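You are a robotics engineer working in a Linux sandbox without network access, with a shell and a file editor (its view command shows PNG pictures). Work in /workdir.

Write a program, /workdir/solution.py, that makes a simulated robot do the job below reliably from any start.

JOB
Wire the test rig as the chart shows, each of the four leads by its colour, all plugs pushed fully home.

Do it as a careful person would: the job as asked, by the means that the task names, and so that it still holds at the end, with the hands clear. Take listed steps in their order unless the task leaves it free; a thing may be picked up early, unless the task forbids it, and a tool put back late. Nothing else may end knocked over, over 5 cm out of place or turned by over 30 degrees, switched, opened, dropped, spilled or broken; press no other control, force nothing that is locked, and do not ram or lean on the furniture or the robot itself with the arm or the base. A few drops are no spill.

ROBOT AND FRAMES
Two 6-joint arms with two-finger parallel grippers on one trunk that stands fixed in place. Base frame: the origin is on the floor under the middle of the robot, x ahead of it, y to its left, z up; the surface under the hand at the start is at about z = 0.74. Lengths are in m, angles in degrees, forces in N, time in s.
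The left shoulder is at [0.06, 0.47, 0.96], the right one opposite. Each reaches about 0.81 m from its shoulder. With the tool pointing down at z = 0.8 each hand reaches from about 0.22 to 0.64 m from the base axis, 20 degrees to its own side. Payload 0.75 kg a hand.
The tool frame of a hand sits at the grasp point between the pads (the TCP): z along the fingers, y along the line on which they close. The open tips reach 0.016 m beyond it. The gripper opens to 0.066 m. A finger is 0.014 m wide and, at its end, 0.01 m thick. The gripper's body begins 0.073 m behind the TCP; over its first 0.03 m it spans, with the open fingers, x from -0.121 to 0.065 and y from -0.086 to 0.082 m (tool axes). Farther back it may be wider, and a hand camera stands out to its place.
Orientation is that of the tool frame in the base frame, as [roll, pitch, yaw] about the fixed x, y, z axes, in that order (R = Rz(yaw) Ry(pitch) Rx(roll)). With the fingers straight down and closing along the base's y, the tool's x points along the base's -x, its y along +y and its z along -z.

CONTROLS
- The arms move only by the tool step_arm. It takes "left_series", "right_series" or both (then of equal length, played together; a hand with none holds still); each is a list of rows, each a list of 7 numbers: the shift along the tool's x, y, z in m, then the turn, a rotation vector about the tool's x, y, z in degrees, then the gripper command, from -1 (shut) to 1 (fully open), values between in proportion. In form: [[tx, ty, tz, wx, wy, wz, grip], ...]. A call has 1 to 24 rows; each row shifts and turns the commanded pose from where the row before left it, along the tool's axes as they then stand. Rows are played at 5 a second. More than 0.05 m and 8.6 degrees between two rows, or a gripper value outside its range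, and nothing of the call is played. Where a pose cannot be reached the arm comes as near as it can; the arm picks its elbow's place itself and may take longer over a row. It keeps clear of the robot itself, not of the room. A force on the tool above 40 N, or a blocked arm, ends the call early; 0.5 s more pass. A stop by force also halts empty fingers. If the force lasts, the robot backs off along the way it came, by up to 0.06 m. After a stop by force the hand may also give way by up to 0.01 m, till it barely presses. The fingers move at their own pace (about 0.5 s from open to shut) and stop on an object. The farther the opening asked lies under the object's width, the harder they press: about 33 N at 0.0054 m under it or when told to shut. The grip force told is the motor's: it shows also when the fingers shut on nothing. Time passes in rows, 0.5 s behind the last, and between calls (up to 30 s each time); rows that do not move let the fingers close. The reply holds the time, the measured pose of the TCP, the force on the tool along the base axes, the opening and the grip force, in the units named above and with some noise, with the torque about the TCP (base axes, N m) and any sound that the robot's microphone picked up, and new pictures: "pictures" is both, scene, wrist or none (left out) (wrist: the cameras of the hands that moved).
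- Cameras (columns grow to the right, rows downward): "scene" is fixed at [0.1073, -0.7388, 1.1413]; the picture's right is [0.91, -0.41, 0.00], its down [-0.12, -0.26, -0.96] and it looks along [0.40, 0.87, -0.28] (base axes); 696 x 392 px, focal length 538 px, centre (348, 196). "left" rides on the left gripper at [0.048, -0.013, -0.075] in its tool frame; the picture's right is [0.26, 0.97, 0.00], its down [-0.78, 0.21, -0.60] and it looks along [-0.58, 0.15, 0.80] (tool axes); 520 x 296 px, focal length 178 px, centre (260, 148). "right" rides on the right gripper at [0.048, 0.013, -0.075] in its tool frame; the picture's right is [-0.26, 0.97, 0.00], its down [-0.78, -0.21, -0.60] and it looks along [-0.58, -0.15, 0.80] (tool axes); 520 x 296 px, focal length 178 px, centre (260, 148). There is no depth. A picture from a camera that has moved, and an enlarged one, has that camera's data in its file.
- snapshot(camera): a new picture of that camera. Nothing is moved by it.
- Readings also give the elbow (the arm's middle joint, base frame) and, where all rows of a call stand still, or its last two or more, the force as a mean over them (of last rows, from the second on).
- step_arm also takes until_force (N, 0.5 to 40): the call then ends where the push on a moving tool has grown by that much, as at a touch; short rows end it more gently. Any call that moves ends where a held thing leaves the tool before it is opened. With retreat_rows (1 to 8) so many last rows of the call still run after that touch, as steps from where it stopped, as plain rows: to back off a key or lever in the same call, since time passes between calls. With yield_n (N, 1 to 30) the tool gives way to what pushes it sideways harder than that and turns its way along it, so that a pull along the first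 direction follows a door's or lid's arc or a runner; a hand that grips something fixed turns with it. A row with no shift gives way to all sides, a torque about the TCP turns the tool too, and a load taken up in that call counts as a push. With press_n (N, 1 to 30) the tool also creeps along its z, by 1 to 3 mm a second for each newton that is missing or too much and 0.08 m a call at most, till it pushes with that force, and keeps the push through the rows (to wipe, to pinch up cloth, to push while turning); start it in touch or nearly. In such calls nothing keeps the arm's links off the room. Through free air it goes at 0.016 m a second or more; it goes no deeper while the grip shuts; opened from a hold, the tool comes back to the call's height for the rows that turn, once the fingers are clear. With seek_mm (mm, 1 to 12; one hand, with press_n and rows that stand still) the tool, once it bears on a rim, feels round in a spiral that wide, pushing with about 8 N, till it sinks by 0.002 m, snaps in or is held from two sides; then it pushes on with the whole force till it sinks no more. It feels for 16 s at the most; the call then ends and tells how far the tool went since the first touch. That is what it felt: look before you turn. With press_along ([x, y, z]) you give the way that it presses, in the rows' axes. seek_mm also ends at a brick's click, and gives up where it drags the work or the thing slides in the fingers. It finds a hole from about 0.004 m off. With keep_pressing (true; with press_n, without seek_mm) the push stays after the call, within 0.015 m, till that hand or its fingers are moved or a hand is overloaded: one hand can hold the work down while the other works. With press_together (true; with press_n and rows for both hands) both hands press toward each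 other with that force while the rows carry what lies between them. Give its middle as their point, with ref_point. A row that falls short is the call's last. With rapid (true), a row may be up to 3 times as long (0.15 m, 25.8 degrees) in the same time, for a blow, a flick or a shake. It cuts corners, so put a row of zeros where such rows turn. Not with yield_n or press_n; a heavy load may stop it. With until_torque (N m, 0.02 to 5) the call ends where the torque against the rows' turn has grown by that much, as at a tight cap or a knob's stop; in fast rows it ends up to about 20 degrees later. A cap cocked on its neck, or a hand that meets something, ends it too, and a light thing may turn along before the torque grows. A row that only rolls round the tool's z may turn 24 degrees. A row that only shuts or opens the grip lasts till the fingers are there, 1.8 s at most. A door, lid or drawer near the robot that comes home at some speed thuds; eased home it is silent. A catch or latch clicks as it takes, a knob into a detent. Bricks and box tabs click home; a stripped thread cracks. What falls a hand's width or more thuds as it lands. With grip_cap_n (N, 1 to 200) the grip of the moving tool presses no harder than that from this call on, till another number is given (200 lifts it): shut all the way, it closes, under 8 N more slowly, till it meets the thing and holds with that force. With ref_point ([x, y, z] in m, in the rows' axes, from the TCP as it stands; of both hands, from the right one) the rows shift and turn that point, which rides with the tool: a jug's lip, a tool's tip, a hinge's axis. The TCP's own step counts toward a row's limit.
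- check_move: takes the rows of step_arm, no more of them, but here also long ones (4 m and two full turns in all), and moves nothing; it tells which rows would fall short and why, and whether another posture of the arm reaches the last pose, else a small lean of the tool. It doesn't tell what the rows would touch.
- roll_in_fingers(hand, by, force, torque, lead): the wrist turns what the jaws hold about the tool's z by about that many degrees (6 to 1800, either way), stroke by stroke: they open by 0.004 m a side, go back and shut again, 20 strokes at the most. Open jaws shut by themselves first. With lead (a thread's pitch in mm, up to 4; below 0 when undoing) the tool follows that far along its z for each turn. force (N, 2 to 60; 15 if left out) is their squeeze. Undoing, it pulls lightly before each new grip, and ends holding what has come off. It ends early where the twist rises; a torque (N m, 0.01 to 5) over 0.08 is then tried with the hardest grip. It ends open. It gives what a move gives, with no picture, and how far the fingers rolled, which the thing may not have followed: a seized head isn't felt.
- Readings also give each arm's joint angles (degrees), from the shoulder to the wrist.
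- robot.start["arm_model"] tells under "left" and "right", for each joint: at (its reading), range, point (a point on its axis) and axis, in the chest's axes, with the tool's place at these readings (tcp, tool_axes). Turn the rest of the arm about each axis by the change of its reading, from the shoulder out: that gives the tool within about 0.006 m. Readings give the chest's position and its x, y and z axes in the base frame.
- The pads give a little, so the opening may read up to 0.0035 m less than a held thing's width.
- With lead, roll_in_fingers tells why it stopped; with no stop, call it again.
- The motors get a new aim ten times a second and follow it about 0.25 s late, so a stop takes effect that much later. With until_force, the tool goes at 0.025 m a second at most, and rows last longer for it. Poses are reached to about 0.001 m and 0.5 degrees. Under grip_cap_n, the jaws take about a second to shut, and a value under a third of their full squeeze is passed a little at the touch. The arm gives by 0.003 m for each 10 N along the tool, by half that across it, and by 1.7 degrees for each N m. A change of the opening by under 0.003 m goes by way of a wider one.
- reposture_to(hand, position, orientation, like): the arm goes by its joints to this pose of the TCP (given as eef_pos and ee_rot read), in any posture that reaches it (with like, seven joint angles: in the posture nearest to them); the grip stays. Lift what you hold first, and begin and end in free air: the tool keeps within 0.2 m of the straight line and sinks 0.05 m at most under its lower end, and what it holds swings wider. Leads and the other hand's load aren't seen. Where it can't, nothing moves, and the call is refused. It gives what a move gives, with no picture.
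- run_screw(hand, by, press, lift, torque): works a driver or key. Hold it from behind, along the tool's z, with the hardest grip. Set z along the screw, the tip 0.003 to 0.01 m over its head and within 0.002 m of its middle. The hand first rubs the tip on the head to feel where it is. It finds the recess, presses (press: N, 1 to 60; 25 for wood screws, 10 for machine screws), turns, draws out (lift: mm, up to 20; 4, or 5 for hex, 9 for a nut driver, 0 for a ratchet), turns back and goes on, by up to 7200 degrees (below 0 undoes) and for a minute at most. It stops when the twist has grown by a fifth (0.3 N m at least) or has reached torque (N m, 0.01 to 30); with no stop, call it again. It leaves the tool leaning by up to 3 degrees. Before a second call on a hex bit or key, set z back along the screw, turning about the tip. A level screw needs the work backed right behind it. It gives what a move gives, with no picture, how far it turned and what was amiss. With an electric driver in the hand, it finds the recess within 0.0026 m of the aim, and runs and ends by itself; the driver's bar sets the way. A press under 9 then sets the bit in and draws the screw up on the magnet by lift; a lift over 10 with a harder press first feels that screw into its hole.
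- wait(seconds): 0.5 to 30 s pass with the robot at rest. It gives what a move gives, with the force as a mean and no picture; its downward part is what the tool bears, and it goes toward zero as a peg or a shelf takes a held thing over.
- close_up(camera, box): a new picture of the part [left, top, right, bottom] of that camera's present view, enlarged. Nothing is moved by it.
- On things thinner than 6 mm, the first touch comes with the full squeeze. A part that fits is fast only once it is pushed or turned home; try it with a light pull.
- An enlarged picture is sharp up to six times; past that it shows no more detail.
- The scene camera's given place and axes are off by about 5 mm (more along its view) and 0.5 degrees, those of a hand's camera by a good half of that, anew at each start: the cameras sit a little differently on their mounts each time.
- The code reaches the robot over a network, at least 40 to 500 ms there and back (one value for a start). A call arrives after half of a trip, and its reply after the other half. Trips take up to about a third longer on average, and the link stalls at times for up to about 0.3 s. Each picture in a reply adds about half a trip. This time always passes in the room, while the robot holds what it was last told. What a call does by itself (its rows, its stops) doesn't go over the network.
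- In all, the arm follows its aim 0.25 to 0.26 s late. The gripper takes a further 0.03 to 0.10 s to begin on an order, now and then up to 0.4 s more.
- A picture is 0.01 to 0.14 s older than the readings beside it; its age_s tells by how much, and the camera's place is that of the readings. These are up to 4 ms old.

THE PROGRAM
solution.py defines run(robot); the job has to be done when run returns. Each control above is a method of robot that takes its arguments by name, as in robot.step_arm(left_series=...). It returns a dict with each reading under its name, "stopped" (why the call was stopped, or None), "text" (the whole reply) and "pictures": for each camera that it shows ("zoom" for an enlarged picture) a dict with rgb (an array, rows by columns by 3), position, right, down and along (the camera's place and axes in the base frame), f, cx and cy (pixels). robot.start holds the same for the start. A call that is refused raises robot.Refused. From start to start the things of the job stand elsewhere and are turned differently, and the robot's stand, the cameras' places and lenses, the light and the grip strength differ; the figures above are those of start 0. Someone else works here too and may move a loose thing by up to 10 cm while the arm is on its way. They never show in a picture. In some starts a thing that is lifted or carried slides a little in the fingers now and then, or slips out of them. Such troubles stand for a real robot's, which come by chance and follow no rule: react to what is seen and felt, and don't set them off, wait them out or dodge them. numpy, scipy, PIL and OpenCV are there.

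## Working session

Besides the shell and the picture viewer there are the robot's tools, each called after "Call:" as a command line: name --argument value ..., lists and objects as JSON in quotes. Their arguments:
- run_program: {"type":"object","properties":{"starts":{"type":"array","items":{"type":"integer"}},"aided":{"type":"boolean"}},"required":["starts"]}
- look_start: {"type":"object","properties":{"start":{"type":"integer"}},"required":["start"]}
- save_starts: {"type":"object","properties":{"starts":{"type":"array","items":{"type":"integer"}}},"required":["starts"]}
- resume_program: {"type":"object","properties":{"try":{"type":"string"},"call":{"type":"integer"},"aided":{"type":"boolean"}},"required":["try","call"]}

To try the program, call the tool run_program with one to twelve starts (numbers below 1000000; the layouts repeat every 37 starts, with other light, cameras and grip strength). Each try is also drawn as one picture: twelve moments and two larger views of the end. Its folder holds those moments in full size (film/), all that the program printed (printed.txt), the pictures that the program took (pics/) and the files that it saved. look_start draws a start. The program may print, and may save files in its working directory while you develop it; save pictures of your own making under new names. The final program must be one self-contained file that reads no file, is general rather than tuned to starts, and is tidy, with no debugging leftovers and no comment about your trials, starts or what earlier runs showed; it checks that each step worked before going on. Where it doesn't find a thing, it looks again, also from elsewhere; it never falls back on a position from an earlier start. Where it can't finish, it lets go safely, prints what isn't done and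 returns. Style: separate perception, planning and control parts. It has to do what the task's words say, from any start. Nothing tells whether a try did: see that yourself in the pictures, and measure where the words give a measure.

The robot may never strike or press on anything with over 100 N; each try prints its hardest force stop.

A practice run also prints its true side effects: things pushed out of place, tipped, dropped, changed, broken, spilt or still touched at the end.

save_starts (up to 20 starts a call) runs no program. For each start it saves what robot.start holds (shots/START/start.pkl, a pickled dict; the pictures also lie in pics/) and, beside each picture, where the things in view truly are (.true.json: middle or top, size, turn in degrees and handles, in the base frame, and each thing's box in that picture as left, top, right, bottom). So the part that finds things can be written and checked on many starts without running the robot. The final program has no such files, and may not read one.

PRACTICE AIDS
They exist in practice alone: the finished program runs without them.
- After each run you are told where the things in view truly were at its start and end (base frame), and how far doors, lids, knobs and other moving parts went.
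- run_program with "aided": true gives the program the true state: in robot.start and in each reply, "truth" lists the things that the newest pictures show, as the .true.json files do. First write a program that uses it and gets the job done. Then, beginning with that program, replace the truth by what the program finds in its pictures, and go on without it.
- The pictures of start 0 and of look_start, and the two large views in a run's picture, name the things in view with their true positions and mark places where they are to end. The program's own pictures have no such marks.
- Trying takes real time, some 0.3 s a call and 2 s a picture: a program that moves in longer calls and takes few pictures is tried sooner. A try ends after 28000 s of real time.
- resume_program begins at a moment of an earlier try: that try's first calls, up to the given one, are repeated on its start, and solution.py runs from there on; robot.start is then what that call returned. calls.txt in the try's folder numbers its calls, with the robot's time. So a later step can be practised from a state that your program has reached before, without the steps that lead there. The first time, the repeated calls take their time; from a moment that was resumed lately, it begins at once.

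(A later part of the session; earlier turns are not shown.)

```bash
cd /workdir; cat dev/src/e_plugs.py dev/src/k_kinematics.py dev/src/l_plan.py; cat dev/tracer.py dev/ov.py
```

```text
# ======================================================================================
# Perception: loose plugs on the mat
# ======================================================================================

# `room` is the free width of mat to the left and right of the place where a plug is gripped.
Plug = namedtuple("Plug", "colour kind pose score room", defaults=(1.0, (0.02, 0.02)))


def ramp(values, low, high):
    return np.clip((values - low) / (high - low), 0, 1)


def bench_places(picture, camera, height):
    """Where each pixel's ray meets the level plane at this height, and how far away that is."""
    columns, rows = np.meshgrid(*(np.arange(n) + 0.5 for n in picture.size))
    rays = np.dstack([(np.dstack([columns, rows]) - picture.centre) / picture.focal, np.ones_like(rows)])
    rays = rays @ camera[:3, :3].T
    depth = (camera[2, 3] - height) / np.maximum(-rays[..., 2], 1e-3)
    return camera[:3, 3] + rays * depth[..., None], depth


def mat_colour(picture, camera):
    """The mat's colour where it shows in front of the devices, or None."""
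    places = bench_places(picture, camera, 0)[0]
    x, y = places[..., 0], places[..., 1]
    chosen = (picture.hidden == 0) & (x > -0.25) & (x < -0.01) & (y > -0.33) & (y < 0.28)
    return np.median(picture.rgb[chosen], 0) if chosen.mean() > 0.05 else None


def colour_maps(picture):
    """How much of each lead's colour, and of the mat's, each pixel shows; NaN where the bench is hidden."""
    rgb = cv2.GaussianBlur(picture.rgb, (0, 0), 0.7) / MAT.astype(np.float32)
    green = rgb[..., 1]
    plain = (np.abs(rgb / (green[..., None] + 0.02) - 1).max(-1) < 0.1) & (green > 0.4) & (picture.hidden == 0)
    sums = cv2.resize(np.dstack([rgb, np.ones_like(green)]) * plain[..., None], None, fx=0.125, fy=0.125,
                      interpolation=cv2.INTER_AREA)
    sums = cv2.resize(cv2.GaussianBlur(sums, (0, 0), picture.focal / 150), green.shape[::-1]) + 0.01
    red, green, blue = np.moveaxis(rgb / (sums[..., :3] / sums[..., 3:]), -1, 0)
    warm, grey = red - green, np.minimum(red, blue) - green
    yellow = (green - blue) / np.maximum(warm, 0.1)
    maps = {"red": ramp(warm, 0.2, 0.7) * ramp(yellow, 0.3, 0.15) * ramp(green, 1.1, 0.9),
            "orange": ramp(warm, 0.15, 0.55) * ramp(yellow, 0.15, 0.3),
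            "white": ramp(grey, 0.03, 0.11) * ramp(green, 0.7, 0.95),
            "black": ramp(green - 3 * np.clip(grey, 0, 0.04), 0.62, 0.38) * ramp(warm, 0.35, 0.2),
            "mat": plain}
    return {colour: np.where(picture.hidden > 0, np.nan, values).astype(np.float32) for colour, values in maps.items()}


def plug_pattern(kind):
    """Points in and beside a plug, and their weights: above zero where its colour belongs."""
    length, width, _, _, nose, _, _ = SHAPES[kind]
    along, half = np.linspace(-length + 2, -2.5, 6), width / 2
    groups = [(grid(along, [1.3 - half, half - 1.3]), 0.3), (grid(-length - np.arange(3, 18, 3), [0]), 0.15),
              (grid(along, [-half - 1.7, half + 1.7]), -0.3), (grid(-length - np.array([2.5, 6]), [-5, 5]), -0.1),
              (grid([2], [1 - half, half - 1]), -0.07), (grid([nose - 1, nose + 4], [0]), -0.08)]
    return (np.concatenate([points for points, _ in groups]) * MM,
            np.concatenate([np.full(len(points), weight / len(points)) for points, weight in groups]))


def plug_scores(picture, values, kind, poses):
    """How well a plug at each of these poses in the camera's frame explains a colour map, from -1 to 1."""
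    points, weights = plug_pattern(kind)
    rise = np.where(weights < 0, 0.35 * SHAPES[kind].height * MM, 0)
    seen = [sample(values, picture.project(np.c_[points, sign * rise] @ poses[:, :3, :3].transpose(0, 2, 1)
                                           + poses[:, None, :3, 3]), np.nan) for sign in (-1, 1)]
    return np.nan_to_num(2 * np.fmin(*seen) - 1) @ weights


def thick_spots(picture, values, camera):
    """Places on the bench where a colour lies thicker than a cable, the thickest first."""
    xs, ys = np.arange(-0.4, 0.12, 0.0015), np.arange(-0.5, 0.45, 0.0015)
    places = grid(xs, ys, [4 * MM])
    local = carry(inverse(camera), places)
    steep = np.linalg.norm(local, axis=1) < 2.6 * camera[2, 3]
    top = (np.nan_to_num(sample(values, picture.project(local))) * steep).reshape(len(xs), len(ys))
    thick = cv2.GaussianBlur(top, (0, 0), 2.0)
    thick = np.where(thick > 0.6, thick - cv2.GaussianBlur(top, (0, 0), 9.0), 0)
    spots = []
    while len(spots) < 12 and thick.max() > 0.25:
        row, column = np.unravel_index(thick.argmax(), thick.shape)
        spots.append(np.array([xs[row], ys[column]]))
        cv2.circle(thick, (int(column), int(row)), 12, 0, -1)
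    return spots


def fit_loose(picture, values, camera, colour, kind, spot):
    """The best plug of this kind round a spot."""
    shape, to_camera = SHAPES[kind], inverse(camera)
    middle = frame((-shape.length / 2 * MM, 0, 0))
    poses = np.array([to_camera @ flat(*spot, shape.height / 2 * MM, yaw) for yaw in np.arange(0, 360, 10) * DEG])
    shifts = np.array([frame(shift) for shift in grid(np.arange(-12, 13, 2) * MM, np.arange(-4.5, 5, 1.5) * MM, [0])])
    poses = (poses[:, None] @ shifts @ inverse(middle)).reshape(-1, 4, 4)
    scores = plug_scores(picture, values, kind, poses)
    pose = poses[scores.argmax()]
    if scores.max() > 0.4:
        reach = MM / pose[2, 3]
        pose = fit_pose([picture], plug_model(kind, colour), pose @ middle, pose, spread((2, 2, 0.5), (2, 1, 5)),
                        (2.5 * reach, 1.5 * reach, reach)).pose
    return Plug(colour, kind, camera @ pose, plug_scores(picture, values, kind, pose[None])[0])


def on_mat(picture, maps, camera, plug):
    angles = np.arange(0, 360, 10) * DEG
    ring = np.c_[32 * np.cos(angles) - 12, 20 * np.sin(angles), 0 * angles] * MM
    seen = sample(maps["mat"], picture.project(carry(inverse(camera) @ plug.pose, ring)), np.nan)
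    return np.nansum(seen) > 0.55 * np.isfinite(seen).sum()


def room_beside(picture, maps, camera, plug):
    """How far the mat is free of leads on either side of the place where a plug is gripped."""
    pose, half = inverse(camera) @ plug.pose, SHAPES[plug.kind].width / 2 * MM
    along, widths = np.arange(-23, -7, 1.5) * MM, np.arange(0, 0.021, 0.001)
    body = picture.outline(carry(pose, PLUG_SOLIDS[plug.kind][0] * (1, 1.3, 1.3)))[:, 0]
    room = []
    for side in (1, -1):
        pixels = picture.project(carry(pose, grid(along, side * (half + widths), [0])))
        own = inside(body, pixels)
        taken = np.max([np.nan_to_num(sample(maps[colour], pixels)) * ~(own & (colour in (plug.colour, "black")))
                        for colour in CHART], 0)
        blocked = (taken > 0.7).reshape(len(along), -1).sum(0) >= 2
        room.append(widths[blocked.argmax()] if blocked.any() else widths[-1])
    return tuple(room)


def find_plugs(picture, maps, camera, colours):
    """The loose plugs of these colours in a picture, with their poses in the rig's frame."""
    plugs = []
    for colour in colours:
        kinds = {SOCKETS[name].kind for name in CHART[colour]}
        found = [fit_loose(picture, maps[colour], camera, colour, kind, spot)
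                 for spot in thick_spots(picture, maps[colour], camera) for kind in sorted(kinds)]
        kept = []
        for plug in sorted(found, key=lambda plug: -plug.score):
            if plug.score > 0.6 and on_mat(picture, maps, camera, plug) and all(apart(plug, o) > 0.008 for o in kept):
                kept.append(plug._replace(room=room_beside(picture, maps, camera, plug)))
        plugs += kept[:2]
    return plugs


def in_view(picture, camera, plug):
    points = np.c_[plug_pattern(plug.kind)[0], np.zeros(len(plug_pattern(plug.kind)[1]))]
    return picture.shows(picture.project(carry(inverse(camera) @ plug.pose, points))).mean() > 0.9


def spine(plug):
    return carry(plug.pose, grid(np.linspace(-SHAPES[plug.kind].length, 0, 8) * MM, [0], [0]))


def apart(plug, other):
    """The least distance between two plugs' axes."""
    return np.linalg.norm(spine(plug)[:, None] - spine(other), axis=-1).min()
# ======================================================================================
# Planning: what an arm can reach, and where it truly is
# ======================================================================================

MOVING_JOINTS = [0, 1, 3, 4, 5, 6]
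FINGERS_DOWN = np.diag([-1.0, 1.0, -1.0])


def tool_axes(yaw, lean):
    """Fingers down, leaning forward by `lean` along the heading `yaw`."""
    return turn((0, 0, yaw)) @ turn((0, -lean, 0)) @ FINGERS_DOWN


def angle_about(axis, start, end):
    start, end = start - axis * (start @ axis), end - axis * (end @ axis)
    return np.arctan2(axis @ np.cross(start, end), start @ end)


class Kinematics:
    def __init__(self, start, side):
        model, chest = start["arm_model"][side], np.array([0, 0, start["chest position"][2]])
        self.rest, self.limits = (np.array(model[key])[MOVING_JOINTS] * DEG for key in ("at", "range"))
        self.points = np.array(model["point"])[MOVING_JOINTS] + chest
        self.axes = unit(np.array(model["axis"])[MOVING_JOINTS])
        self.tool = square_frame(model["tcp"] + chest, np.array(model["tool_axes"]).T)

    def chain(self, joints):
        """The tool's pose and Jacobian at these joint angles."""
        pose, axes, points = np.eye(4), [], []
        for axis, point, angle in zip(self.axes, self.points, joints - self.rest):
            axes.append(pose[:3, :3] @ axis)
            points.append(carry(pose, point))
            rotation = turn(axis * angle)
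            pose = pose @ frame(point - rotation @ point, rotation)
        pose = pose @ self.tool
        return pose, np.c_[np.cross(axes, pose[:3, 3] - points), axes].T

    def joints(self, pose):
        """Joint angles for a tool pose, elbow up and wrist unflipped; None beyond the arm's length."""
        shoulder, elbow, wrist = self.points[[1, 2, 4]]
        axes, change = self.axes, np.zeros(6)
        reach = carry(pose @ inverse(self.tool), wrist) - shoulder
        upper, fore = elbow - shoulder, wrist - elbow
        bend = (reach @ reach - upper @ upper - fore @ fore) / (2 * np.linalg.norm(upper) * np.linalg.norm(fore))
        if abs(bend) > 1:
            return None
        change[0] = angle_about(axes[0], wrist - shoulder, reach)
        change[2] = np.arccos(bend) - angle_about(axes[2], upper, fore)
        swing, fold = turn(axes[0] * change[0]), turn(axes[2] * change[2])
        change[1] = angle_about(axes[1], upper + fold @ fore, swing.T @ reach)
        left = (swing @ turn(axes[1] * change[1]) @ fold).T @ pose[:3, :3] @ self.tool[:3, :3].T
        pointing = self.tool[:3, 2]
        change[3] = angle_about(axes[3], pointing, left @ pointing)
        change[4] = np.arccos(np.clip(left @ pointing @ unit(fore), -1, 1)) - np.arccos(pointing @ unit(fore))
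        left = (turn(axes[3] * change[3]) @ turn(axes[4] * change[4])).T @ left
        change[5] = angle_about(axes[5], axes[4], left @ axes[4])
        return wrap(self.rest + change)

    def margin(self, pose):
        """How far a pose is from joint limits, a straight elbow and a straight or flipped wrist, as an angle."""
        joints = self.joints(pose)
        if joints is None:
            return -1.0
        return min((joints - self.limits[:, 0]).min(), (self.limits[:, 1] - joints).min(),
                   joints[2] - 12 * DEG, joints[4] - 12 * DEG, 115 * DEG - abs(joints[3]))


class Calibration:
    """Kalman estimate of where the tool truly is in the rig's frame, given its reading.

    States: six joint offsets, the error of the rig's place and heading, and a six-vector
    for what is left, which fades as the tool travels.
    """
    LEFTOVER = spread(1.5, 0.7) ** 2

    def __init__(self, kinematics, rig):
        self.kinematics, self.rig = kinematics, rig
        self.state, self.last = np.zeros(16), None
        self.covariance = np.diag(np.r_[np.array([0.8, 1, 1, 2.2, 2.2, 2.2]) * DEG, 10 * MM, 10 * MM, 3 * MM,
                                        0.7 * DEG, np.sqrt(self.LEFTOVER)] ** 2)

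    def memory(self, reading):
        if self.last is None:
            return 0.0
        return 0.9 * np.exp(-np.linalg.norm(gap(reading, self.last) / spread(200, 40)))

    def effect(self, reading):
        joints = self.kinematics.joints(reading)
        jacobian = self.kinematics.chain(self.kinematics.rest if joints is None else joints)[1]
        about_rig = np.r_[np.cross((0, 0, 1), reading[:3, 3] - self.rig[:3, 3]), 0, 0, 1]
        return np.c_[jacobian, np.eye(6)[:, :3], about_rig, np.eye(6)]

    def forecast(self, reading):
        kept = np.r_[np.ones(10), np.full(6, self.memory(reading))]
        fresh = np.diag(np.r_[np.zeros(10), self.LEFTOVER] * (1 - kept ** 2))
        return self.state * kept, self.covariance * np.outer(kept, kept) + fresh

    def true_pose(self, reading):
        return inverse(self.rig) @ moved(reading, self.effect(reading) @ self.forecast(reading)[0])

    def uncertainty(self, reading):
        effect = self.effect(reading)
        return effect @ self.forecast(reading)[1] @ effect.T

    def reading_for(self, pose):
        reading = self.rig @ pose
        for _ in range(3):
            reading = moved(reading, gap(self.rig @ pose, self.rig @ self.true_pose(reading)))
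        return reading

    def update(self, reading, pose, remaining):
        """Take in a pose that was fitted with `uncertainty` as its prior; `remaining` is the fit's covariance."""
        effect, before = self.effect(reading), self.uncertainty(reading)
        state, covariance = self.forecast(reading)
        gain = covariance @ effect.T @ np.linalg.inv(before)
        self.state = state + gain @ (gap(self.rig @ pose, reading) - effect @ state)
        self.covariance, self.last = covariance - gain @ (before - remaining) @ gain.T, reading
# ======================================================================================
# Planning: grasps, and the order of the plugs
# ======================================================================================

GRIP_BACK = 0.016
STANDOFF = 0.022
CARRY_Z = 0.058
TRAVEL_Z = 0.105
LEANS = np.arange(5, 46, 5) * DEG
ROBOT_DECK = np.array([(-0.3, -0.6, 0), (0.19, 0.6, 0.835)])
GRIPPER_BODY = grid(np.linspace(-0.121, 0.065, 10), np.linspace(-0.086, 0.086, 9), [-0.103, -0.073])
COLOUR_OF = {name: colour for colour, names in CHART.items() for name in names}

Grasp = namedtuple("Grasp", "ease hand lean")


def tip_of(kind):
    return frame((SHAPES[kind].nose * MM, 0, 0))


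def laid(x, y, yaw, kind):
    return flat(x, y, SHAPES[kind].height / 2 * MM, yaw)


def levelled(pose):
    return flat(*pose[:3, 3], heading(pose))


def grip_on(kind, lean):
    """The tool in a plug's frame, with the fingertips level with the plug's underside."""
    height = 8.9 * np.sin(lean) + 15.3 * np.cos(lean) - SHAPES[kind].height / 2
    return frame((-GRIP_BACK, 0, height * MM), tool_axes(0, lean))


def hover_on(kind, lean):
    return moved(grip_on(kind, lean), (-0.017 * lean, 0, 0.045))


def before_socket(name, distance):
    """A plug's pose with its tip this far in front of a socket."""
    return socket_pose(name) @ frame((-distance, 0, 0)) @ inverse(tip_of(SOCKETS[name].kind))


def view_pose(side, x, y):
    """A tool pose from which the hand's camera sees the mat round a place."""
    level = turn((0, -20 * DEG, 0)) @ tool_axes((-14 if side == "left" else 14) * DEG, 0)
    return frame((x - 0.1, y, 0.2), level)


def in_box(points, corners, margin):
    return ((points > corners.min(0) - margin) & (points < corners.max(0) + margin)).all(1).any()


def hand_is_clear(pose, opening, rig):
    """Whether a hand at this pose keeps off the devices, the bench and the robot's own deck."""
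    blades = np.array(finger_solids(opening)[:2])
    shares = np.linspace(0, 1, 9)[:, None, None, None, None]
    fingers = carry(pose, (shares * blades[:, :, None] + (1 - shares) * blades[:, None]).reshape(-1, 3))
    body = carry(pose, GRIPPER_BODY)
    return not (any(in_box(fingers, solid, 0.002) or in_box(body, solid, 0.008) for solid in DEVICE_SOLIDS)
                or body[:, 2].min() < 0.015 or in_box(carry(rig, body), ROBOT_DECK, 0.005))


def ease_of(arm, poses, openings):
    """The least margin of the arm at these tool poses; below zero where one is out of reach or not clear."""
    margin = min(arm.margin(pose) for pose in poses)
    clear = margin > 0 and all(hand_is_clear(pose, opening, arm.calibration.rig) for pose, opening in zip(poses, openings))
    return min(margin, 12 * DEG) if clear else -1.0


def plan_grasp(hands, plug, goals, leans=LEANS):
    """The hand and lean that best take a plug from where it lies through the poses `goals`, or None."""
    start, width, options = levelled(plug.pose), SHAPES[plug.kind].width * MM, []
    for hand in hands:
        for lean in leans:
            grip = grip_on(plug.kind, lean)
            poses = [start @ hover_on(plug.kind, lean), start @ grip] + [goal @ grip for goal in goals]
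            ease = ease_of(hand.arm, poses, [width + 0.02, width + 0.012] + [width] * len(goals))
            if ease > 0:
                options.append(Grasp(ease - 0.15 * abs(lean - 25 * DEG) - 1.5 * DEG * hand.parked, hand, lean))
    return max(options, key=lambda grasp: grasp.ease, default=None)


def plan_connection(hands, plug, name):
    return plan_grasp(hands, plug, [socket_pose(name), before_socket(name, STANDOFF + 0.01)])


def plan_relay(hands, plug, name, others):
    """A grasp, and a place to lay the plug down from which it can be taken to its socket; or None."""
    y = socket_pose(name)[1, 3]
    places = [plug._replace(pose=laid(x, y + dy, yaw, plug.kind))
              for x, dy, yaw in grid([-0.07, -0.11, -0.05], [0, 0.035, -0.035, 0.07, -0.07], np.array([0, -20, 20]) * DEG)]
    places.sort(key=lambda place: sum(apart(place, other) < 0.03 for other in others))
    for place in places:
        grasp = plan_grasp(hands, plug, [place.pose, moved(place.pose, (0, 0, 0.04))], np.arange(-20, 46, 10) * DEG)
        if grasp and plan_connection(hands, place, name):
            return grasp, place.pose
    return None


def under_cable(plug, name):
    """How much the cable from a socket would hang in the way of the fingers at a loose plug, from 0 to 1."""
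    x, y, _ = carry(plug.pose, (-GRIP_BACK, 0, 0))
    return ramp(x, -0.16, -0.08) * ramp(abs(y - socket_pose(name)[1, 3]), 0.04, 0.025)


def choose_move(seen, wanted, plugged, failures):
    """The loose plug and the socket to take next: the one with most room, that blocks the others least."""
    moves = []
    for plug in seen:
        for name in wanted:
            if (COLOUR_OF[name], SOCKETS[name].kind) != (plug.colour, plug.kind):
                continue
            twins = [other for other in seen if other is not plug and other[:2] == plug[:2]]
            rivals = [other for other in CHART[plug.colour] if other != name and other in wanted]
            crossed = any((plug.pose - twin.pose)[1, 3] * (socket_pose(name) - socket_pose(rival))[1, 3] < 0
                          for twin in twins for rival in rivals)
            cost = (6 * ramp(min(plug.room), 0.01, 0.003) + 8 * (1 - plug.score) + 3 * failures[name] + 20 * crossed
                    + 3 * sum(under_cable(other, name) for other in seen if other is not plug)
                    + 2 * sum(under_cable(plug, other) for other in plugged)
                    + 4 * abs(plug.pose - socket_pose(name))[1, 3] + 3 * socket_pose(name)[1, 3])
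            moves.append((cost, plug, name))
    return min(moves, key=lambda move: move[0])[1:] if moves else None
"""dev wrapper: runs sol.run with a trace file and overlays"""
import sys,os; sys.path.insert(0,'/workdir/dev')
import numpy as np, cv2, kit
np.set_printoptions(precision=1,suppress=True,linewidth=220)
U=np.r_[[1e3]*3,[57.3]*3]
def install(S,robot,pics=True):
    F=open('trace.txt','w'); os.makedirs('ov',exist_ok=True)
    def T(*a): print(f'c{robot.n}',*a,file=F,flush=True)
    def P(M): return f'({M[0,3]*1e3:.1f},{M[1,3]*1e3:.1f},{M[2,3]*1e3:.1f} y{S.heading(M)*57.3:.0f} p{-np.arcsin(M[2,0])*57.3:.1f} r{np.arctan2(M[2,1],M[2,2])*57.3:.0f})'
    def fmt(x):
        if isinstance(x,S.Plug): return f'{x.colour[0]}{x.kind[0]}{P(x.pose)} s{x.score:.2f} room{x.room[0]*1e3:.0f}/{x.room[1]*1e3:.0f}'
        if isinstance(x,S.Fit): return f'fit{P(x.pose)} {x.share:.2f} {x.count}'
        if isinstance(x,S.Hand): return x.side
        if isinstance(x,S.Grasp): return f'grasp {x.hand.side} lean{x.lean*57.3:.0f} ease{x.ease*57.3:.0f}'
        if isinstance(x,np.ndarray): return P(x) if x.shape==(4,4) else str(x*1e3) if x.size<7 else '.'
        if isinstance(x,(list,tuple)): return '['+', '.join(map(fmt,x))+']'
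        if isinstance(x,(float,np.floating)): return f'{x:.4f}'
        if isinstance(x,(str,int,bool,np.bool_,type(None))): return str(x)
        return '.'
    def wrap(o,n,pre=False,args=True):
        if not hasattr(o,n): return
        f=getattr(o,n)
        def g(*a,**k):
            if pre: T('>',n,*map(fmt,a))
            try: r=f(*a,**k)
            except S.Trouble as t: T('!!',n,t); raise
            if not pre or r is not None: T('=',n,*(map(fmt,a) if args and not pre else []),'->',fmt(r))
            return r
        setattr(o,n,g)
    for n in 'survey hover pick insert glide_in push_home let_go lay_down park carry_to lower reseat inspect'.split(): wrap(S.Hand,n,True)
    for n in 'fit_held fit_seated'.split(): wrap(S.Eye,n,args=False)
    for n in 'choose_move plan_connection plan_relay'.split(): wrap(S,n,args=False)
    hands={}
    hi=S.Hand.__init__
    def init(s,*a): hi(s,*a); hands[s.side]=s; T('mount',s.side,s.eye.mount_known,s.eye.mount[:3,3]*1e3)
    S.Hand.__init__=init
    pl=S.Arm.play
    def play(s,aims,**k):
        r=pl(s,aims,**k); h=hands[s.side]
        w='tip'+P(s.pose@h.held.pose@S.tip_of(h.held.kind)) if h.held else 'tcp'+P(s.pose@S.frame(rotation=S.FINGERS_DOWN))
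        extra={k:v for k,v in s.reply.items() if not k.startswith(('left_','right_','chest','t','pictures','stops')) and v}
        T('  ',s.side[0],len(aims),w,'lead',(s.aim-s.reading)[:3,3]*1e3,'F',s.force,f'o{s.opening*1e3:.1f} q4 {s.joints[3]*57.3:.0f} q5 {s.joints[4]*57.3:.0f}',extra or ''); return r
    S.Arm.play=play
    def save(p,items,tag):
        if not pics: return
        a=(255*(p.rgb.clip(0,255)/255)**.8).astype(np.uint8)[:,:,::-1].copy()
        for pose,pts,col in items:
            for u in p.project(S.carry(pose,pts)):
                if np.abs(u).max()<5000: cv2.circle(a,tuple(np.round((u-.5)*8).astype(int).tolist()),4,col,-1,cv2.LINE_AA,3)
        a=np.ascontiguousarray(a[::-1,::-1]); cv2.putText(a,f'c{robot.n} {tag}',(4,16),0,.55,(255,0,255),1,cv2.LINE_AA)
        cv2.imwrite(f'ov/{robot.n:04d}_{tag.split()[0]}.jpg',a,[1,92])
    fp=S.fit_pose
    def fit_pose(ps,model,*a,**k):
        f=fp(ps,model,*a,**k); who=sys._getframe(1).f_code.co_name
        if who=='locate': T('   loc',f'{f.share:.2f}',f.count,S.gap(S.inverse(f.pose),S.inverse(a[1]))*U)
        if who in('locate','fit_held','fit_seated'): save(ps[0],[(f.pose,model(ps[0],f.pose).point[::2],(255,0,255) if who!='locate' else (0,0,255))],f'{who} {f.share:.2f}')
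        return f
    S.fit_pose=fit_pose
    fi=S.find_plugs
    def find_plugs(p,maps,C,cols):
        r=fi(p,maps,C,cols); g=S.inverse(C)
        save(p,[(g@q.pose,S.joined([S.silhouette_marks(p,g@q.pose,s,S.ANY,pitch=2) for s in S.PLUG_SOLIDS[q.kind][:2]]).point,(255,0,0)) for q in r],'find '+' '.join(f'{q.colour[0]}{q.kind[0]}{q.score:.2f}' for q in r)); return r
    S.find_plugs=find_plugs
    return T
def traced(S,robot):
    robot=kit.Log(robot); install(S,robot); S.run(robot)
"""ov.py RUNGLOB first last [tag] [cols]"""
import sys,glob,cv2; sys.path.insert(0,'/workdir/dev'); from grid import grid
d=glob.glob(f'/workdir/runs/{sys.argv[1]}')[0]; a,b=int(sys.argv[2]),int(sys.argv[3]); tag=sys.argv[4] if len(sys.argv)>4 else ''
fs=[f for f in sorted(glob.glob(d+'/ov/*.jpg')) if a<=int(f.split('/')[-1][:4])<=b and any(t in f.split('/')[-1] for t in tag.split(','))]
print(len(fs)); grid([cv2.resize(cv2.imread(f),(520,296)) for f in fs[:24]],int(sys.argv[5]) if len(sys.argv)>5 else 4,'/workdir/view/g.png')
```

```bash
cd /workdir; ls runs/014_start0 | head -20; wc runs/014_start0/trace.txt; cat runs/014_start0/printed.txt; grep -n -v '^ ' runs/014_start0/trace.txt | head -50
```

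```text
calls.txt
film
film.png
log.pkl
ov
pics
printed.txt
solution.py
trace.txt
  1913  50287 272706 runs/014_start0/trace.txt
orange lead to PHONE PORT: the plug does not go home
orange lead: plugged into METER OUT
white lead to METER IN: the plug does not go home
white lead to DC SUPPLY USB: the plug does not go home
black lead: plugged into DC SUPPLY -
black lead: plugged into BOOT JIG -
red lead to DC SUPPLY +: the plug is not where it was seen
orange lead: plugged into PHONE PORT
white lead to METER IN: the plug does not go home
white lead: plugged into DC SUPPLY USB
red lead: plugged into DC SUPPLY +
red lead: plugged into BOOT JIG +
white lead to METER IN: the plug does not go home
white lead to METER IN: the plug does not go home
white lead to METER IN: the plug does not enter
Not done: METER IN
1:c0 mount left True [ 50.5 -10.9 -77.6]
2:c0 mount right True [ 46.8  12.1 -75.5]
3:c0 > park right
4:c1    r 8 tcp(-121.6,-485.4,256.5 y-0 p0.6 r0) lead [-0.9 -2.2  3.5] F [4.5 0.7 1. ] o66.1 q4 1 q5 77 {"right joints allow a turn about the tool's z of": [160.0, -180.0]}
5:c1 > survey left -0.0900 0.1400 [red, black, white, orange]
6:c2    l 4 tcp(-186.9,139.3,200.2 y-14 p-18.9 r6) lead [-3.1  0.7 -0.2] F [ 2.3 -4.3 -0.2] o65.7 q4 -22 q5 57 {"left joints allow a turn about the tool's z of": [230.0, -110.0]}
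7:c3    l 1 tcp(-187.8,139.1,199.7 y-15 p-19.2 r6) lead [-2.2  0.9  0.3] F [ 2.1 -5.5 -0.2] o65.7 q4 -22 q5 56 {"left joints allow a turn about the tool's z of": [230.0, -110.0]}
8:c3    loc 0.73 221 [-0.1  8.8  3.3  2.6 -0.9 -2.7]
9:c4 = survey -> [., [rb(-42.6,249.3,4.6 y29 p0.0 r-1) s1.00 room20/20, rb(-11.3,192.6,4.6 y28 p-0.0 r-0) s0.99 room20/20, bb(-90.6,64.5,4.6 y33 p0.1 r-0) s1.00 room20/20, bb(-53.7,11.1,4.7 y35 p-0.2 r-0) s0.84 room20/20, ww(-115.1,5.9,4.0 y-7 p-0.0 r0) s0.96 room19/20]]
10:c4 > park right
11:c4 > survey left -0.0900 -0.0600 [red, black, white, orange]
12:c5    l 6 tcp(-187.3,-57.0,202.5 y-15 p-20.1 r5) lead [-2.6 -3.  -2.5] F [-1.3  7.1 -1.4] o65.7 q4 -20 q5 70 {"left joints allow a turn about the tool's z of": [240.0, -100.0]}
13:c6    l 1 tcp(-187.0,-58.0,202.0 y-15 p-20.1 r5) lead [-3.  -2.1 -2. ] F [-1.2  7.1 -0.4] o65.7 q4 -20 q5 70 {"left joints allow a turn about the tool's z of": [240.0, -100.0]}
14:c6    loc 0.81 425 [ 2.  -0.5  2.4  0.3  0.5 -0.3]
15:c7 = survey -> [., [bb(-55.0,12.6,4.5 y32 p0.2 r-0) s1.00 room20/20, bb(-91.5,66.7,4.7 y32 p0.1 r-0) s1.00 room20/20, wn(-117.9,-62.3,3.3 y-11 p-0.1 r-0) s1.00 room11/20, ww(-113.6,11.0,4.0 y-7 p-0.0 r-0) s0.99 room20/20, on(-72.8,-191.5,3.3 y-0 p0.1 r0) s0.82 room20/20, ow(-60.4,-135.0,4.1 y-1 p-0.0 r-0) s0.79 room20/20]]
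16:c7 > park left
17:c8    l 11 tcp(-120.2,351.6,253.1 y-0 p1.2 r-0) lead [3.1 0.8 7. ] F [ 0.1 -0.3 -3. ] o65.7 q4 2 q5 75 {"left joints allow a turn about the tool's z of": [180.0, -160.0]}
18:c8 > survey right -0.0900 -0.2500 [red, black, white, orange]
19:c9    r 7 tcp(-188.9,-253.0,203.3 y15 p-19.5 r-5) lead [-1.2  3.  -3.3] F [-1.  -3.3  0.3] o66.1 q4 -22 q5 57 {"right joints allow a turn about the tool's z of": [110.0, -230.0]}
20:c10    r 1 tcp(-188.4,-251.9,202.7 y15 p-19.6 r-5) lead [-1.6  1.9 -2.7] F [-1.4 -4.3 -0.4] o66.1 q4 -22 q5 57 {"right joints allow a turn about the tool's z of": [110.0, -230.0]}
21:c10    loc 0.87 199 [-4.5  5.7  3.   3.   0.1  0.7]
22:c11 = survey -> [., [on(-73.3,-190.5,3.2 y0 p0.2 r0) s1.00 room20/20, ow(-60.8,-133.6,3.9 y0 p0.2 r-0) s0.99 room20/20]]
23:c11 = choose_move -> [on(-73.3,-190.5,3.2 y0 p0.2 r0) s1.00 room20/20, PHONE PORT]
24:c11 = plan_connection -> grasp right lean25 ease12
25:c11 > park left
26:c11 > hover right on(-73.3,-190.5,3.2 y0 p0.2 r0) s1.00 room20/20 0.4363
27:c12    r 6 tcp(-94.0,-187.8,70.5 y-0 p-25.5 r1) lead [-2.7 -2.8 -7.8] F [-0.4  0.6  1.7] o31.9 q4 -38 q5 40 {"right joints allow a turn about the tool's z of": [90.0, -260.0]}
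28:c13    r 1 tcp(-95.6,-189.4,64.7 y-0 p-25.3 r1) lead [-3.2 -3.7 -8.4] F [-0.4  0.   2.2] o31.9 q4 -38 q5 39 {"right joints allow a turn about the tool's z of": [90.0, -260.0]}
29:c14    r 1 tcp(-96.1,-190.2,63.5 y-0 p-25.2 r0) lead [-2.7 -2.9 -7.2] F [-1.6 -0.2  1.8] o31.9 q4 -38 q5 39 {"right joints allow a turn about the tool's z of": [90.0, -260.0]}
30:c14    loc 1.00 76 [-6.8  2.9 -1.7 -0.1 -0.2  0.5]
31:c15 = hover -> on(-73.4,-190.8,3.5 y-0 p-0.1 r0) s1.00 room20/20
32:c15 > pick right on(-73.4,-190.8,3.5 y-0 p-0.1 r0) s1.00 room20/20 0.4363
33:c16    r 2 tcp(-89.5,-191.3,45.2 y-0 p-25.0 r0) lead [ 0.1  0.6 -5.2] F [-3.4 -3.   2.4] o24.2 q4 -39 q5 37 {"right joints allow a turn about the tool's z of": [80.0, -260.0]}
34:c16 > lower right (-89.4,-190.7,17.9 y180 p25.0 r180)
35:c17    r 1 tcp(-89.0,-187.9,41.5 y-0 p-25.3 r0) lead [-2.3 -0.6 -5.6] F [-3.2 -3.7  2.5] o24.2 q4 -39 q5 37 {"right joints allow a turn about the tool's z of": [80.0, -260.0]}
36:c18    r 1 tcp(-91.8,-192.5,35.6 y-0 p-24.8 r-0) lead [-1.6 -5.3 -7.3] F [-0.2  1.4  1.7] o24.2 q4 -40 q5 37 {"right joints allow a turn about the tool's z of": [80.0, -260.0]}
37:c19    r 1 tcp(-87.7,-190.0,33.3 y-0 p-24.9 r0) lead [-0.2 -1.  -5.3] F [-2.8 -3.5  2.6] o24.2 q4 -40 q5 36 {"right joints allow a turn about the tool's z of": [80.0, -260.0]}
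38:c20    r 1 tcp(-88.9,-190.0,32.6 y-0 p-24.8 r0) lead [-5.7 -5.3 -8.9] F [1.2 1.  1.7] o24.2 q4 -40 q5 36 {"right joints allow a turn about the tool's z of": [80.0, -260.0]}
39:c21    r 1 tcp(-89.9,-192.5,27.8 y-0 p-24.7 r-0) lead [-5.2 -3.4 -8.1] F [ 0.5 -0.8  1.7] o24.2 q4 -40 q5 36 {"right joints allow a turn about the tool's z of": [80.0, -260.0]}
40:c22    r 1 tcp(-90.8,-191.3,26.5 y-0 p-24.8 r-0) lead [-4.1 -3.1 -7.6] F [-0.5  0.2  2.5] o24.2 q4 -41 q5 36 {"right joints allow a turn about the tool's z of": [80.0, -260.0]}
41:c23    r 1 tcp(-88.8,-188.6,25.0 y-1 p-24.9 r0) lead [ 0.2 -1.5 -6.4] F [-3.4 -2.8  2.4] o24.2 q4 -41 q5 35 {"right joints allow a turn about the tool's z of": [80.0, -260.0]}
42:c24    r 1 tcp(-89.4,-190.6,19.5 y-0 p-24.7 r0) lead [-3.4 -6.6 -8.3] F [-0.4  1.4  2.3] o24.2 q4 -41 q5 35 {"right joints allow a turn about the tool's z of": [80.0, -260.0]}
43:c25    r 1 tcp(-89.5,-190.9,18.7 y-0 p-24.7 r0) lead [-3.3 -6.4 -9.6] F [-1.7  0.4  4.4] o23.9 q4 -41 q5 35 {"right joints allow a turn about the tool's z of": [80.0, -260.0]}
44:c26    r 1 tcp(-89.7,-191.4,17.7 y-0 p-24.7 r-0) lead [-3.  -5.8 -9.9] F [-2.9 -0.8  9. ] o23.4 q4 -42 q5 35 {"right joints allow a turn about the tool's z of": [80.0, -260.0]}
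45:c26 = lower -> -0.0002
46:c27    r 1 tcp(-89.8,-189.6,18.2 y-0 p-24.8 r0) lead [ -3.   -7.6 -10.4] F [-2.1 -0.1  7.2] o11.4 q4 -42 q5 34 {"right joints allow a turn about the tool's z of": [80.0, -260.0]}
47:c27 > insert right PHONE PORT
48:c27 > carry_to right (-28.5,-275.0,40.0 y0 p-0.0 r0)
49:c28    r 14 tip(-22.1,-272.7,46.7 y0 p-0.3 r1) lead [ 0.2 -2.1 -6.5] F [-1.7 -2.4  2.8] o11.4 q4 -39 q5 30 {"right joints allow a turn about the tool's z of": [100.0, -250.0]}
50:c29    r 1 tip(-22.3,-272.9,46.0 y0 p-0.3 r1) lead [ 0.4 -2.  -5.7] F [-2.6 -2.6  1.9] o11.4 q4 -39 q5 30 {"right joints allow a turn about the tool's z of": [100.0, -250.0]}
```

```bash
cd /workdir; sed -i "s/not k.startswith(('left_','right_','chest','t','pictures','stops'))/not k.startswith(('left','right','chest','t','pictures','stops'))/" dev/tracer.py; sed -E 's/ \{"(left|right) joints allow[^]]*\]\}?//; s/ q4 [-0-9]+ q5 [0-9]+//' runs/014_start0/trace.txt > /tmp/t.txt; sed -n 49,135p /tmp/t.txt | cut -c1-170
```

```text
c28    r 14 tip(-22.1,-272.7,46.7 y0 p-0.3 r1) lead [ 0.2 -2.1 -6.5] F [-1.7 -2.4  2.8] o11.4
c29    r 1 tip(-22.3,-272.9,46.0 y0 p-0.3 r1) lead [ 0.4 -2.  -5.7] F [-2.6 -2.6  1.9] o11.4
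c29    loc 0.97 158 [-1.1  1.   0.4 -0.1  0.4 -0.2]
c30 = fit_held -> fit(-8.8,-0.1,18.5 y-179 p-26.3 r180) 1.00 76
c31    r 1 tip(-17.9,-271.5,48.4 y0 p-0.6 r1) lead [-3.9 -3.3 -8. ] F [0.4 0.2 2.7] o11.4
c31 > glide_in right PHONE PORT [0. 0.]
c32    r 1 tip(-14.5,-272.3,42.5 y0 p-0.4 r0) lead [ 1.1 -1.9 -4.9] F [-3.7 -2.9  1.8] o11.4
c33    r 1 tip(-11.5,-274.6,40.3 y-0 p-0.1 r0) lead [ 0.4 -3.4 -5.1] F [-2.8 -1.9  1.6] o11.4
c34    r 1 tip(-9.0,-274.7,39.3 y-0 p-0.2 r0) lead [ 1.  -2.1 -4.3] F [-3.4 -2.7  2.7] o11.4
c35    r 1 tip(-6.1,-276.4,39.9 y-0 p-0.4 r0) lead [ 0.8 -2.1 -4.3] F [-3.  -3.3  1.9] o11.4
c36    r 1 tip(-3.8,-275.5,39.8 y-0 p-0.0 r-0) lead [ 0.2 -2.  -4.2] F [-2.8 -2.6  2.5] o11.4
c37    r 1 tip(-2.8,-275.0,40.6 y0 p-0.2 r-0) lead [-0.8 -2.4 -4.9] F [-2.  -1.4  1.2] o11.4
c37    loc 0.98 143 [-0.9 -0.2 -1.  -0.   0.2  0.2]
c38 = fit_held -> fit(-8.5,-0.0,18.0 y-179 p-26.7 r180) 1.00 75
c39    r 1 tip(-3.2,-273.5,39.5 y0 p0.1 r0) lead [ 0.5 -2.4 -4. ] F [-1.5 -1.   1.2] o11.4
c40    r 1 tip(-2.1,-274.2,39.7 y0 p0.0 r0) lead [ 0.5 -2.8 -3.9] F [-1.5 -1.2  1.7] o11.4
c41    r 1 tip(-1.8,-274.2,39.9 y0 p-0.1 r0) lead [ 0.4 -4.8 -3.8] F [-3.6 -0.2  5.6] o11.4
c42    r 1 tip(-1.6,-275.7,40.1 y-0 p-0.1 r-0) lead [ 1.  -4.  -4.4] F [-4.2 -1.5  1.1] o11.4
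c43    r 1 tip(-0.9,-275.5,40.5 y-0 p0.3 r-0) lead [ 2.3 -2.2 -4.9] F [-6.2 -3.7  5.7] o11.4
c44    r 1 tip(0.1,-275.3,40.4 y-0 p-0.0 r0) lead [ 3.3 -2.2 -4.9] F [-9.1 -2.5  5.3] o11.4
c45    r 1 tip(0.8,-274.3,40.5 y0 p-0.1 r-0) lead [ 4.  -2.9 -5.3] F [-12.2  -4.9   7.2] o11.4
c46    r 1 tip(1.3,-274.7,40.5 y0 p-0.1 r0) lead [ 4.4 -2.9 -6. ] F [-13.8  -5.8  10.4] o11.4
c47    r 1 tip(3.4,-275.1,40.4 y-0 p-0.2 r0) lead [ 3.8 -2.8 -6.2] F [-12.1  -6.8   9.4] o11.4, 'heard': 'snap'}
c47 = glide_in -> True
c47 > push_home right PHONE PORT
c48    r 1 tip(5.3,-275.2,40.8 y-0 p-0.2 r0) lead [ 4.  -2.8 -6.6] F [-16.5  -8.8  10.8] o11.4
c49    r 1 tip(5.3,-275.2,40.2 y-0 p-0.1 r0) lead [ 6.  -2.8 -6.1] F [-20.6  -9.9  15.4] o11.4
c50    r 1 tip(5.4,-274.4,39.6 y-0 p0.2 r0) lead [ 8.  -3.6 -5.5] F [-24.  -12.   15.1] o11.4
c51    r 1 tip(5.8,-275.0,38.2 y-0 p0.6 r0) lead [ 9.7 -3.1 -4.2] F [-25.5 -10.8  15.3] o11.4
c52    r 1 tip(5.9,-274.8,37.4 y-0 p0.8 r-0) lead [11.6 -3.3 -3.5] F [-27.8 -11.7  15.4] o11.4
c53    r 1 tip(6.7,-275.3,36.0 y-0 p1.0 r-0) lead [12.9 -2.8 -2.2] F [-30.4 -13.   15.9] o11.4
c54    r 1 tip(7.0,-275.0,35.7 y-0 p1.0 r-0) lead [12.5 -3.1 -1.8] F [-29.8 -11.9  14.8] o11.3
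c54    loc 0.96 132 [-0.1 -0.2  0.6  0.3 -0.1  0.1]
c55 = fit_held -> fit(-8.6,-0.0,14.4 y-179 p-15.4 r179) 1.00 82
c56    r 2 tip(5.1,-275.2,40.8 y-1 p-10.4 r0) lead [0.4 0.2 0.2] F [-4.5 -3.4  7.7] o11.3
c57    r 1 tip(4.9,-274.9,41.5 y-1 p-10.2 r0) lead [ 2.7 -0.  -0.6] F [-6.5 -5.   3.7] o11.3
c58    r 1 tip(4.8,-274.6,41.7 y-1 p-10.1 r0) lead [ 4.8 -0.3 -0.7] F [-7.2 -5.5  0.9] o11.3
c59    r 1 tip(4.7,-274.6,41.1 y-1 p-10.0 r-0) lead [ 6.9 -0.3 -0.2] F [-12.7  -7.3   3.9] o11.3
c60    r 1 tip(4.9,-275.4,40.6 y-1 p-9.7 r-0) lead [8.8 0.3 0.2] F [-17.2  -8.5   5.4] o11.3
c61    r 1 tip(4.9,-275.3,40.5 y-1 p-9.5 r-0) lead [10.9  0.1  0.3] F [-24.  -10.9  10.8] o11.3
c62    r 1 tip(5.8,-274.8,41.5 y-1 p-9.5 r-0) lead [12.  -0.4 -0.8] F [-29.8 -12.7  12.9] o11.3
c63    r 1 tip(5.5,-275.0,40.6 y-1 p-9.4 r-0) lead [12.4 -0.3  0.1] F [-28.8 -12.5  12.7] o11.3
c63    loc 0.98 131 [-0.1 -0.1 -0.2 -0.  -0.1  0.1]
c64 = fit_held -> fit(-8.7,-0.1,14.2 y-179 p-13.9 r179) 1.00 82
c65    r 2 tip(5.2,-275.1,41.0 y-1 p-10.8 r-0) lead [ 0.3 -0.  -0.1] F [-7.9 -3.7 10.3] o11.3
c66    r 1 tip(4.9,-275.0,40.9 y-1 p-10.7 r-0) lead [ 2.6 -0.1  0. ] F [-9.4 -4.9  9.1] o11.3
c67    r 1 tip(4.9,-274.7,41.0 y-1 p-10.6 r-0) lead [ 4.6 -0.4 -0.2] F [-9.3 -6.1  5.8] o11.3
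c68    r 1 tip(5.1,-275.0,41.1 y-1 p-10.4 r-0) lead [ 6.5 -0.2 -0.2] F [-13.8  -7.9   4.8] o11.3
c69    r 1 tip(5.4,-274.6,41.6 y-2 p-10.3 r-0) lead [ 8.3 -0.6 -0.8] F [-17.2  -9.    5.3] o11.3
c70    r 1 tip(5.1,-274.5,41.0 y-2 p-10.2 r-0) lead [10.6 -0.8 -0.2] F [-20.5 -10.6   8.3] o11.3
c71    r 1 tip(5.0,-274.5,40.6 y-2 p-10.0 r-1) lead [12.7 -0.7  0.1] F [-26.4 -11.7  11.9] o11.3
c72    r 1 tip(5.8,-275.2,40.7 y-2 p-9.8 r-1) lead [14.  -0.2 -0. ] F [-30.  -13.9  13.3] o11.3
c73    r 1 tip(6.0,-274.9,40.3 y-2 p-9.8 r-1) lead [13.8 -0.5  0.4] F [-29.9 -13.   13.8] o11.3
c73    loc 0.99 128 [-0.2 -0.3 -0.2  0.1 -0.  -0. ]
c74 = fit_held -> fit(-8.5,-0.1,13.5 y-179 p-12.1 r180) 1.00 83
c75    r 2 tip(5.0,-275.0,40.9 y-2 p-11.4 r-1) lead [ 0.5 -0.1 -0. ] F [-6.9 -4.4  9.3] o11.3
c75 !! push_home the plug does not go home
c75 !! insert the plug does not go home
c75 > lay_down right (-80.0,-275.0,3.3 y0 p-0.0 r0)
c75 > carry_to right (-80.0,-275.0,23.2 y0 p-0.0 r0)
c76    r 9 tip(-69.6,-270.9,32.5 y-0 p-0.5 r1) lead [-3.7 -4.  -9. ] F [0.4 0.4 2.1] o11.3, 'heard': 'pop'}
c76 > lower right (-91.2,-275.1,14.7 y-179 p12.1 r180)
c77    r 1 tip(-72.4,-275.2,27.1 y-0 p-0.0 r0) lead [-4.9 -4.4 -7.7] F [ 0.3 -0.9  0.9] o11.3
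c78    r 1 tip(-73.8,-274.8,23.0 y-0 p0.1 r-0) lead [-3.7 -3.5 -7.6] F [0.5 1.  2.2] o11.3
c79    r 1 tip(-73.0,-274.8,19.1 y-0 p0.2 r0) lead [-3.  -5.3 -7.5] F [0.6 0.2 2.5] o11.3
c80    r 1 tip(-73.4,-274.8,15.6 y0 p0.2 r0) lead [-3.2 -5.4 -7.9] F [0.5 1.6 1.9] o11.3
c81    r 1 tip(-73.4,-274.7,11.0 y0 p0.2 r0) lead [-3.3 -5.7 -7.2] F [1.2 0.2 1.9] o11.3
c82    r 1 tip(-74.0,-275.2,7.2 y0 p0.2 r0) lead [-3.  -5.4 -7.3] F [0.  1.1 1.5] o11.3
c83    r 1 tip(-72.6,-275.4,5.3 y0 p0.1 r0) lead [ 1.  -0.2 -6.4] F [-4.5 -4.1  8.1] o11.3
c84    r 1 tip(-71.4,-274.2,5.6 y-0 p-0.2 r0) lead [-2.3  0.5 -9.1] F [-6.2 -7.1 14.7] o11.2
c85    r 1 tip(-70.5,-273.7,6.1 y0 p-0.4 r0) lead [ -4.8  -0.5 -12.6] F [-6.8 -9.4 17.4] o11.2
c85 = lower -> 0.0027
c85 > let_go right
c86    r 2 tip(-70.8,-273.5,6.0 y0 p-0.3 r0) lead [ 0.3 -0.2  0.1] F [-1.9  1.   6.2] o11.2
c87    r 1 tip(-70.8,-273.5,6.0 y0 p-0.3 r0) lead [ 0.3 -0.2  0.1] F [-0.5  0.  -0.2] o23.3
c88    r 4 tcp(-95.4,-272.8,49.8 y1 p-12.1 r0) lead [-1.1 -1.   7.5] F [ 3.7  2.8 -3.3] o23.3
c88 > let_go right
c89    r 1 tcp(-95.4,-272.8,49.8 y1 p-12.1 r0) lead [0. 0. 0.] F [-0.3 -0.4  0.7] o23.3
c90    r 1 tcp(-96.2,-272.5,49.5 y1 p-11.8 r0) lead [ 0.9 -0.4  0.3] F [-2.2 -1.7 -0.7] o35.2
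c91    r 4 tcp(-104.5,-273.8,82.1 y1 p-11.2 r-0) lead [0.3 1.4 7.3] F [ 3.4  2.4 -4.3] o35.2
c91 > park left
c91 > survey right -0.0836 -0.1905 [red, black, white, orange]
c92    r 5 tcp(-184.1,-195.2,188.8 y15 p-18.5 r-6) lead [ 0.5  4.7 11. ] F [ 0.6 -0.3 -2.9] o65.9
c93    r 1 tcp(-183.9,-194.2,191.7 y15 p-18.8 r-6) lead [0.3 3.7 8.1] F [ 0.3 -0.6 -2.8] o65.9
c93    loc 0.79 197 [-0.1 -0.7  0.7 -0.1 -0.1 -0.1]
c94 = survey -> [., [bb(-56.6,13.4,4.6 y33 p0.1 r0) s0.88 room20/20, bb(-51.9,-379.9,4.7 y8 p-0.1 r0) s0.70 room20/1, wn(-117.8,-61.3,3.3 y-13 p0.1 r0) s1.00 room11/20, o
c94 = choose_move -> [ow(-60.3,-133.1,3.9 y24 p0.2 r-0) s0.99 room20/20, METER OUT]
```

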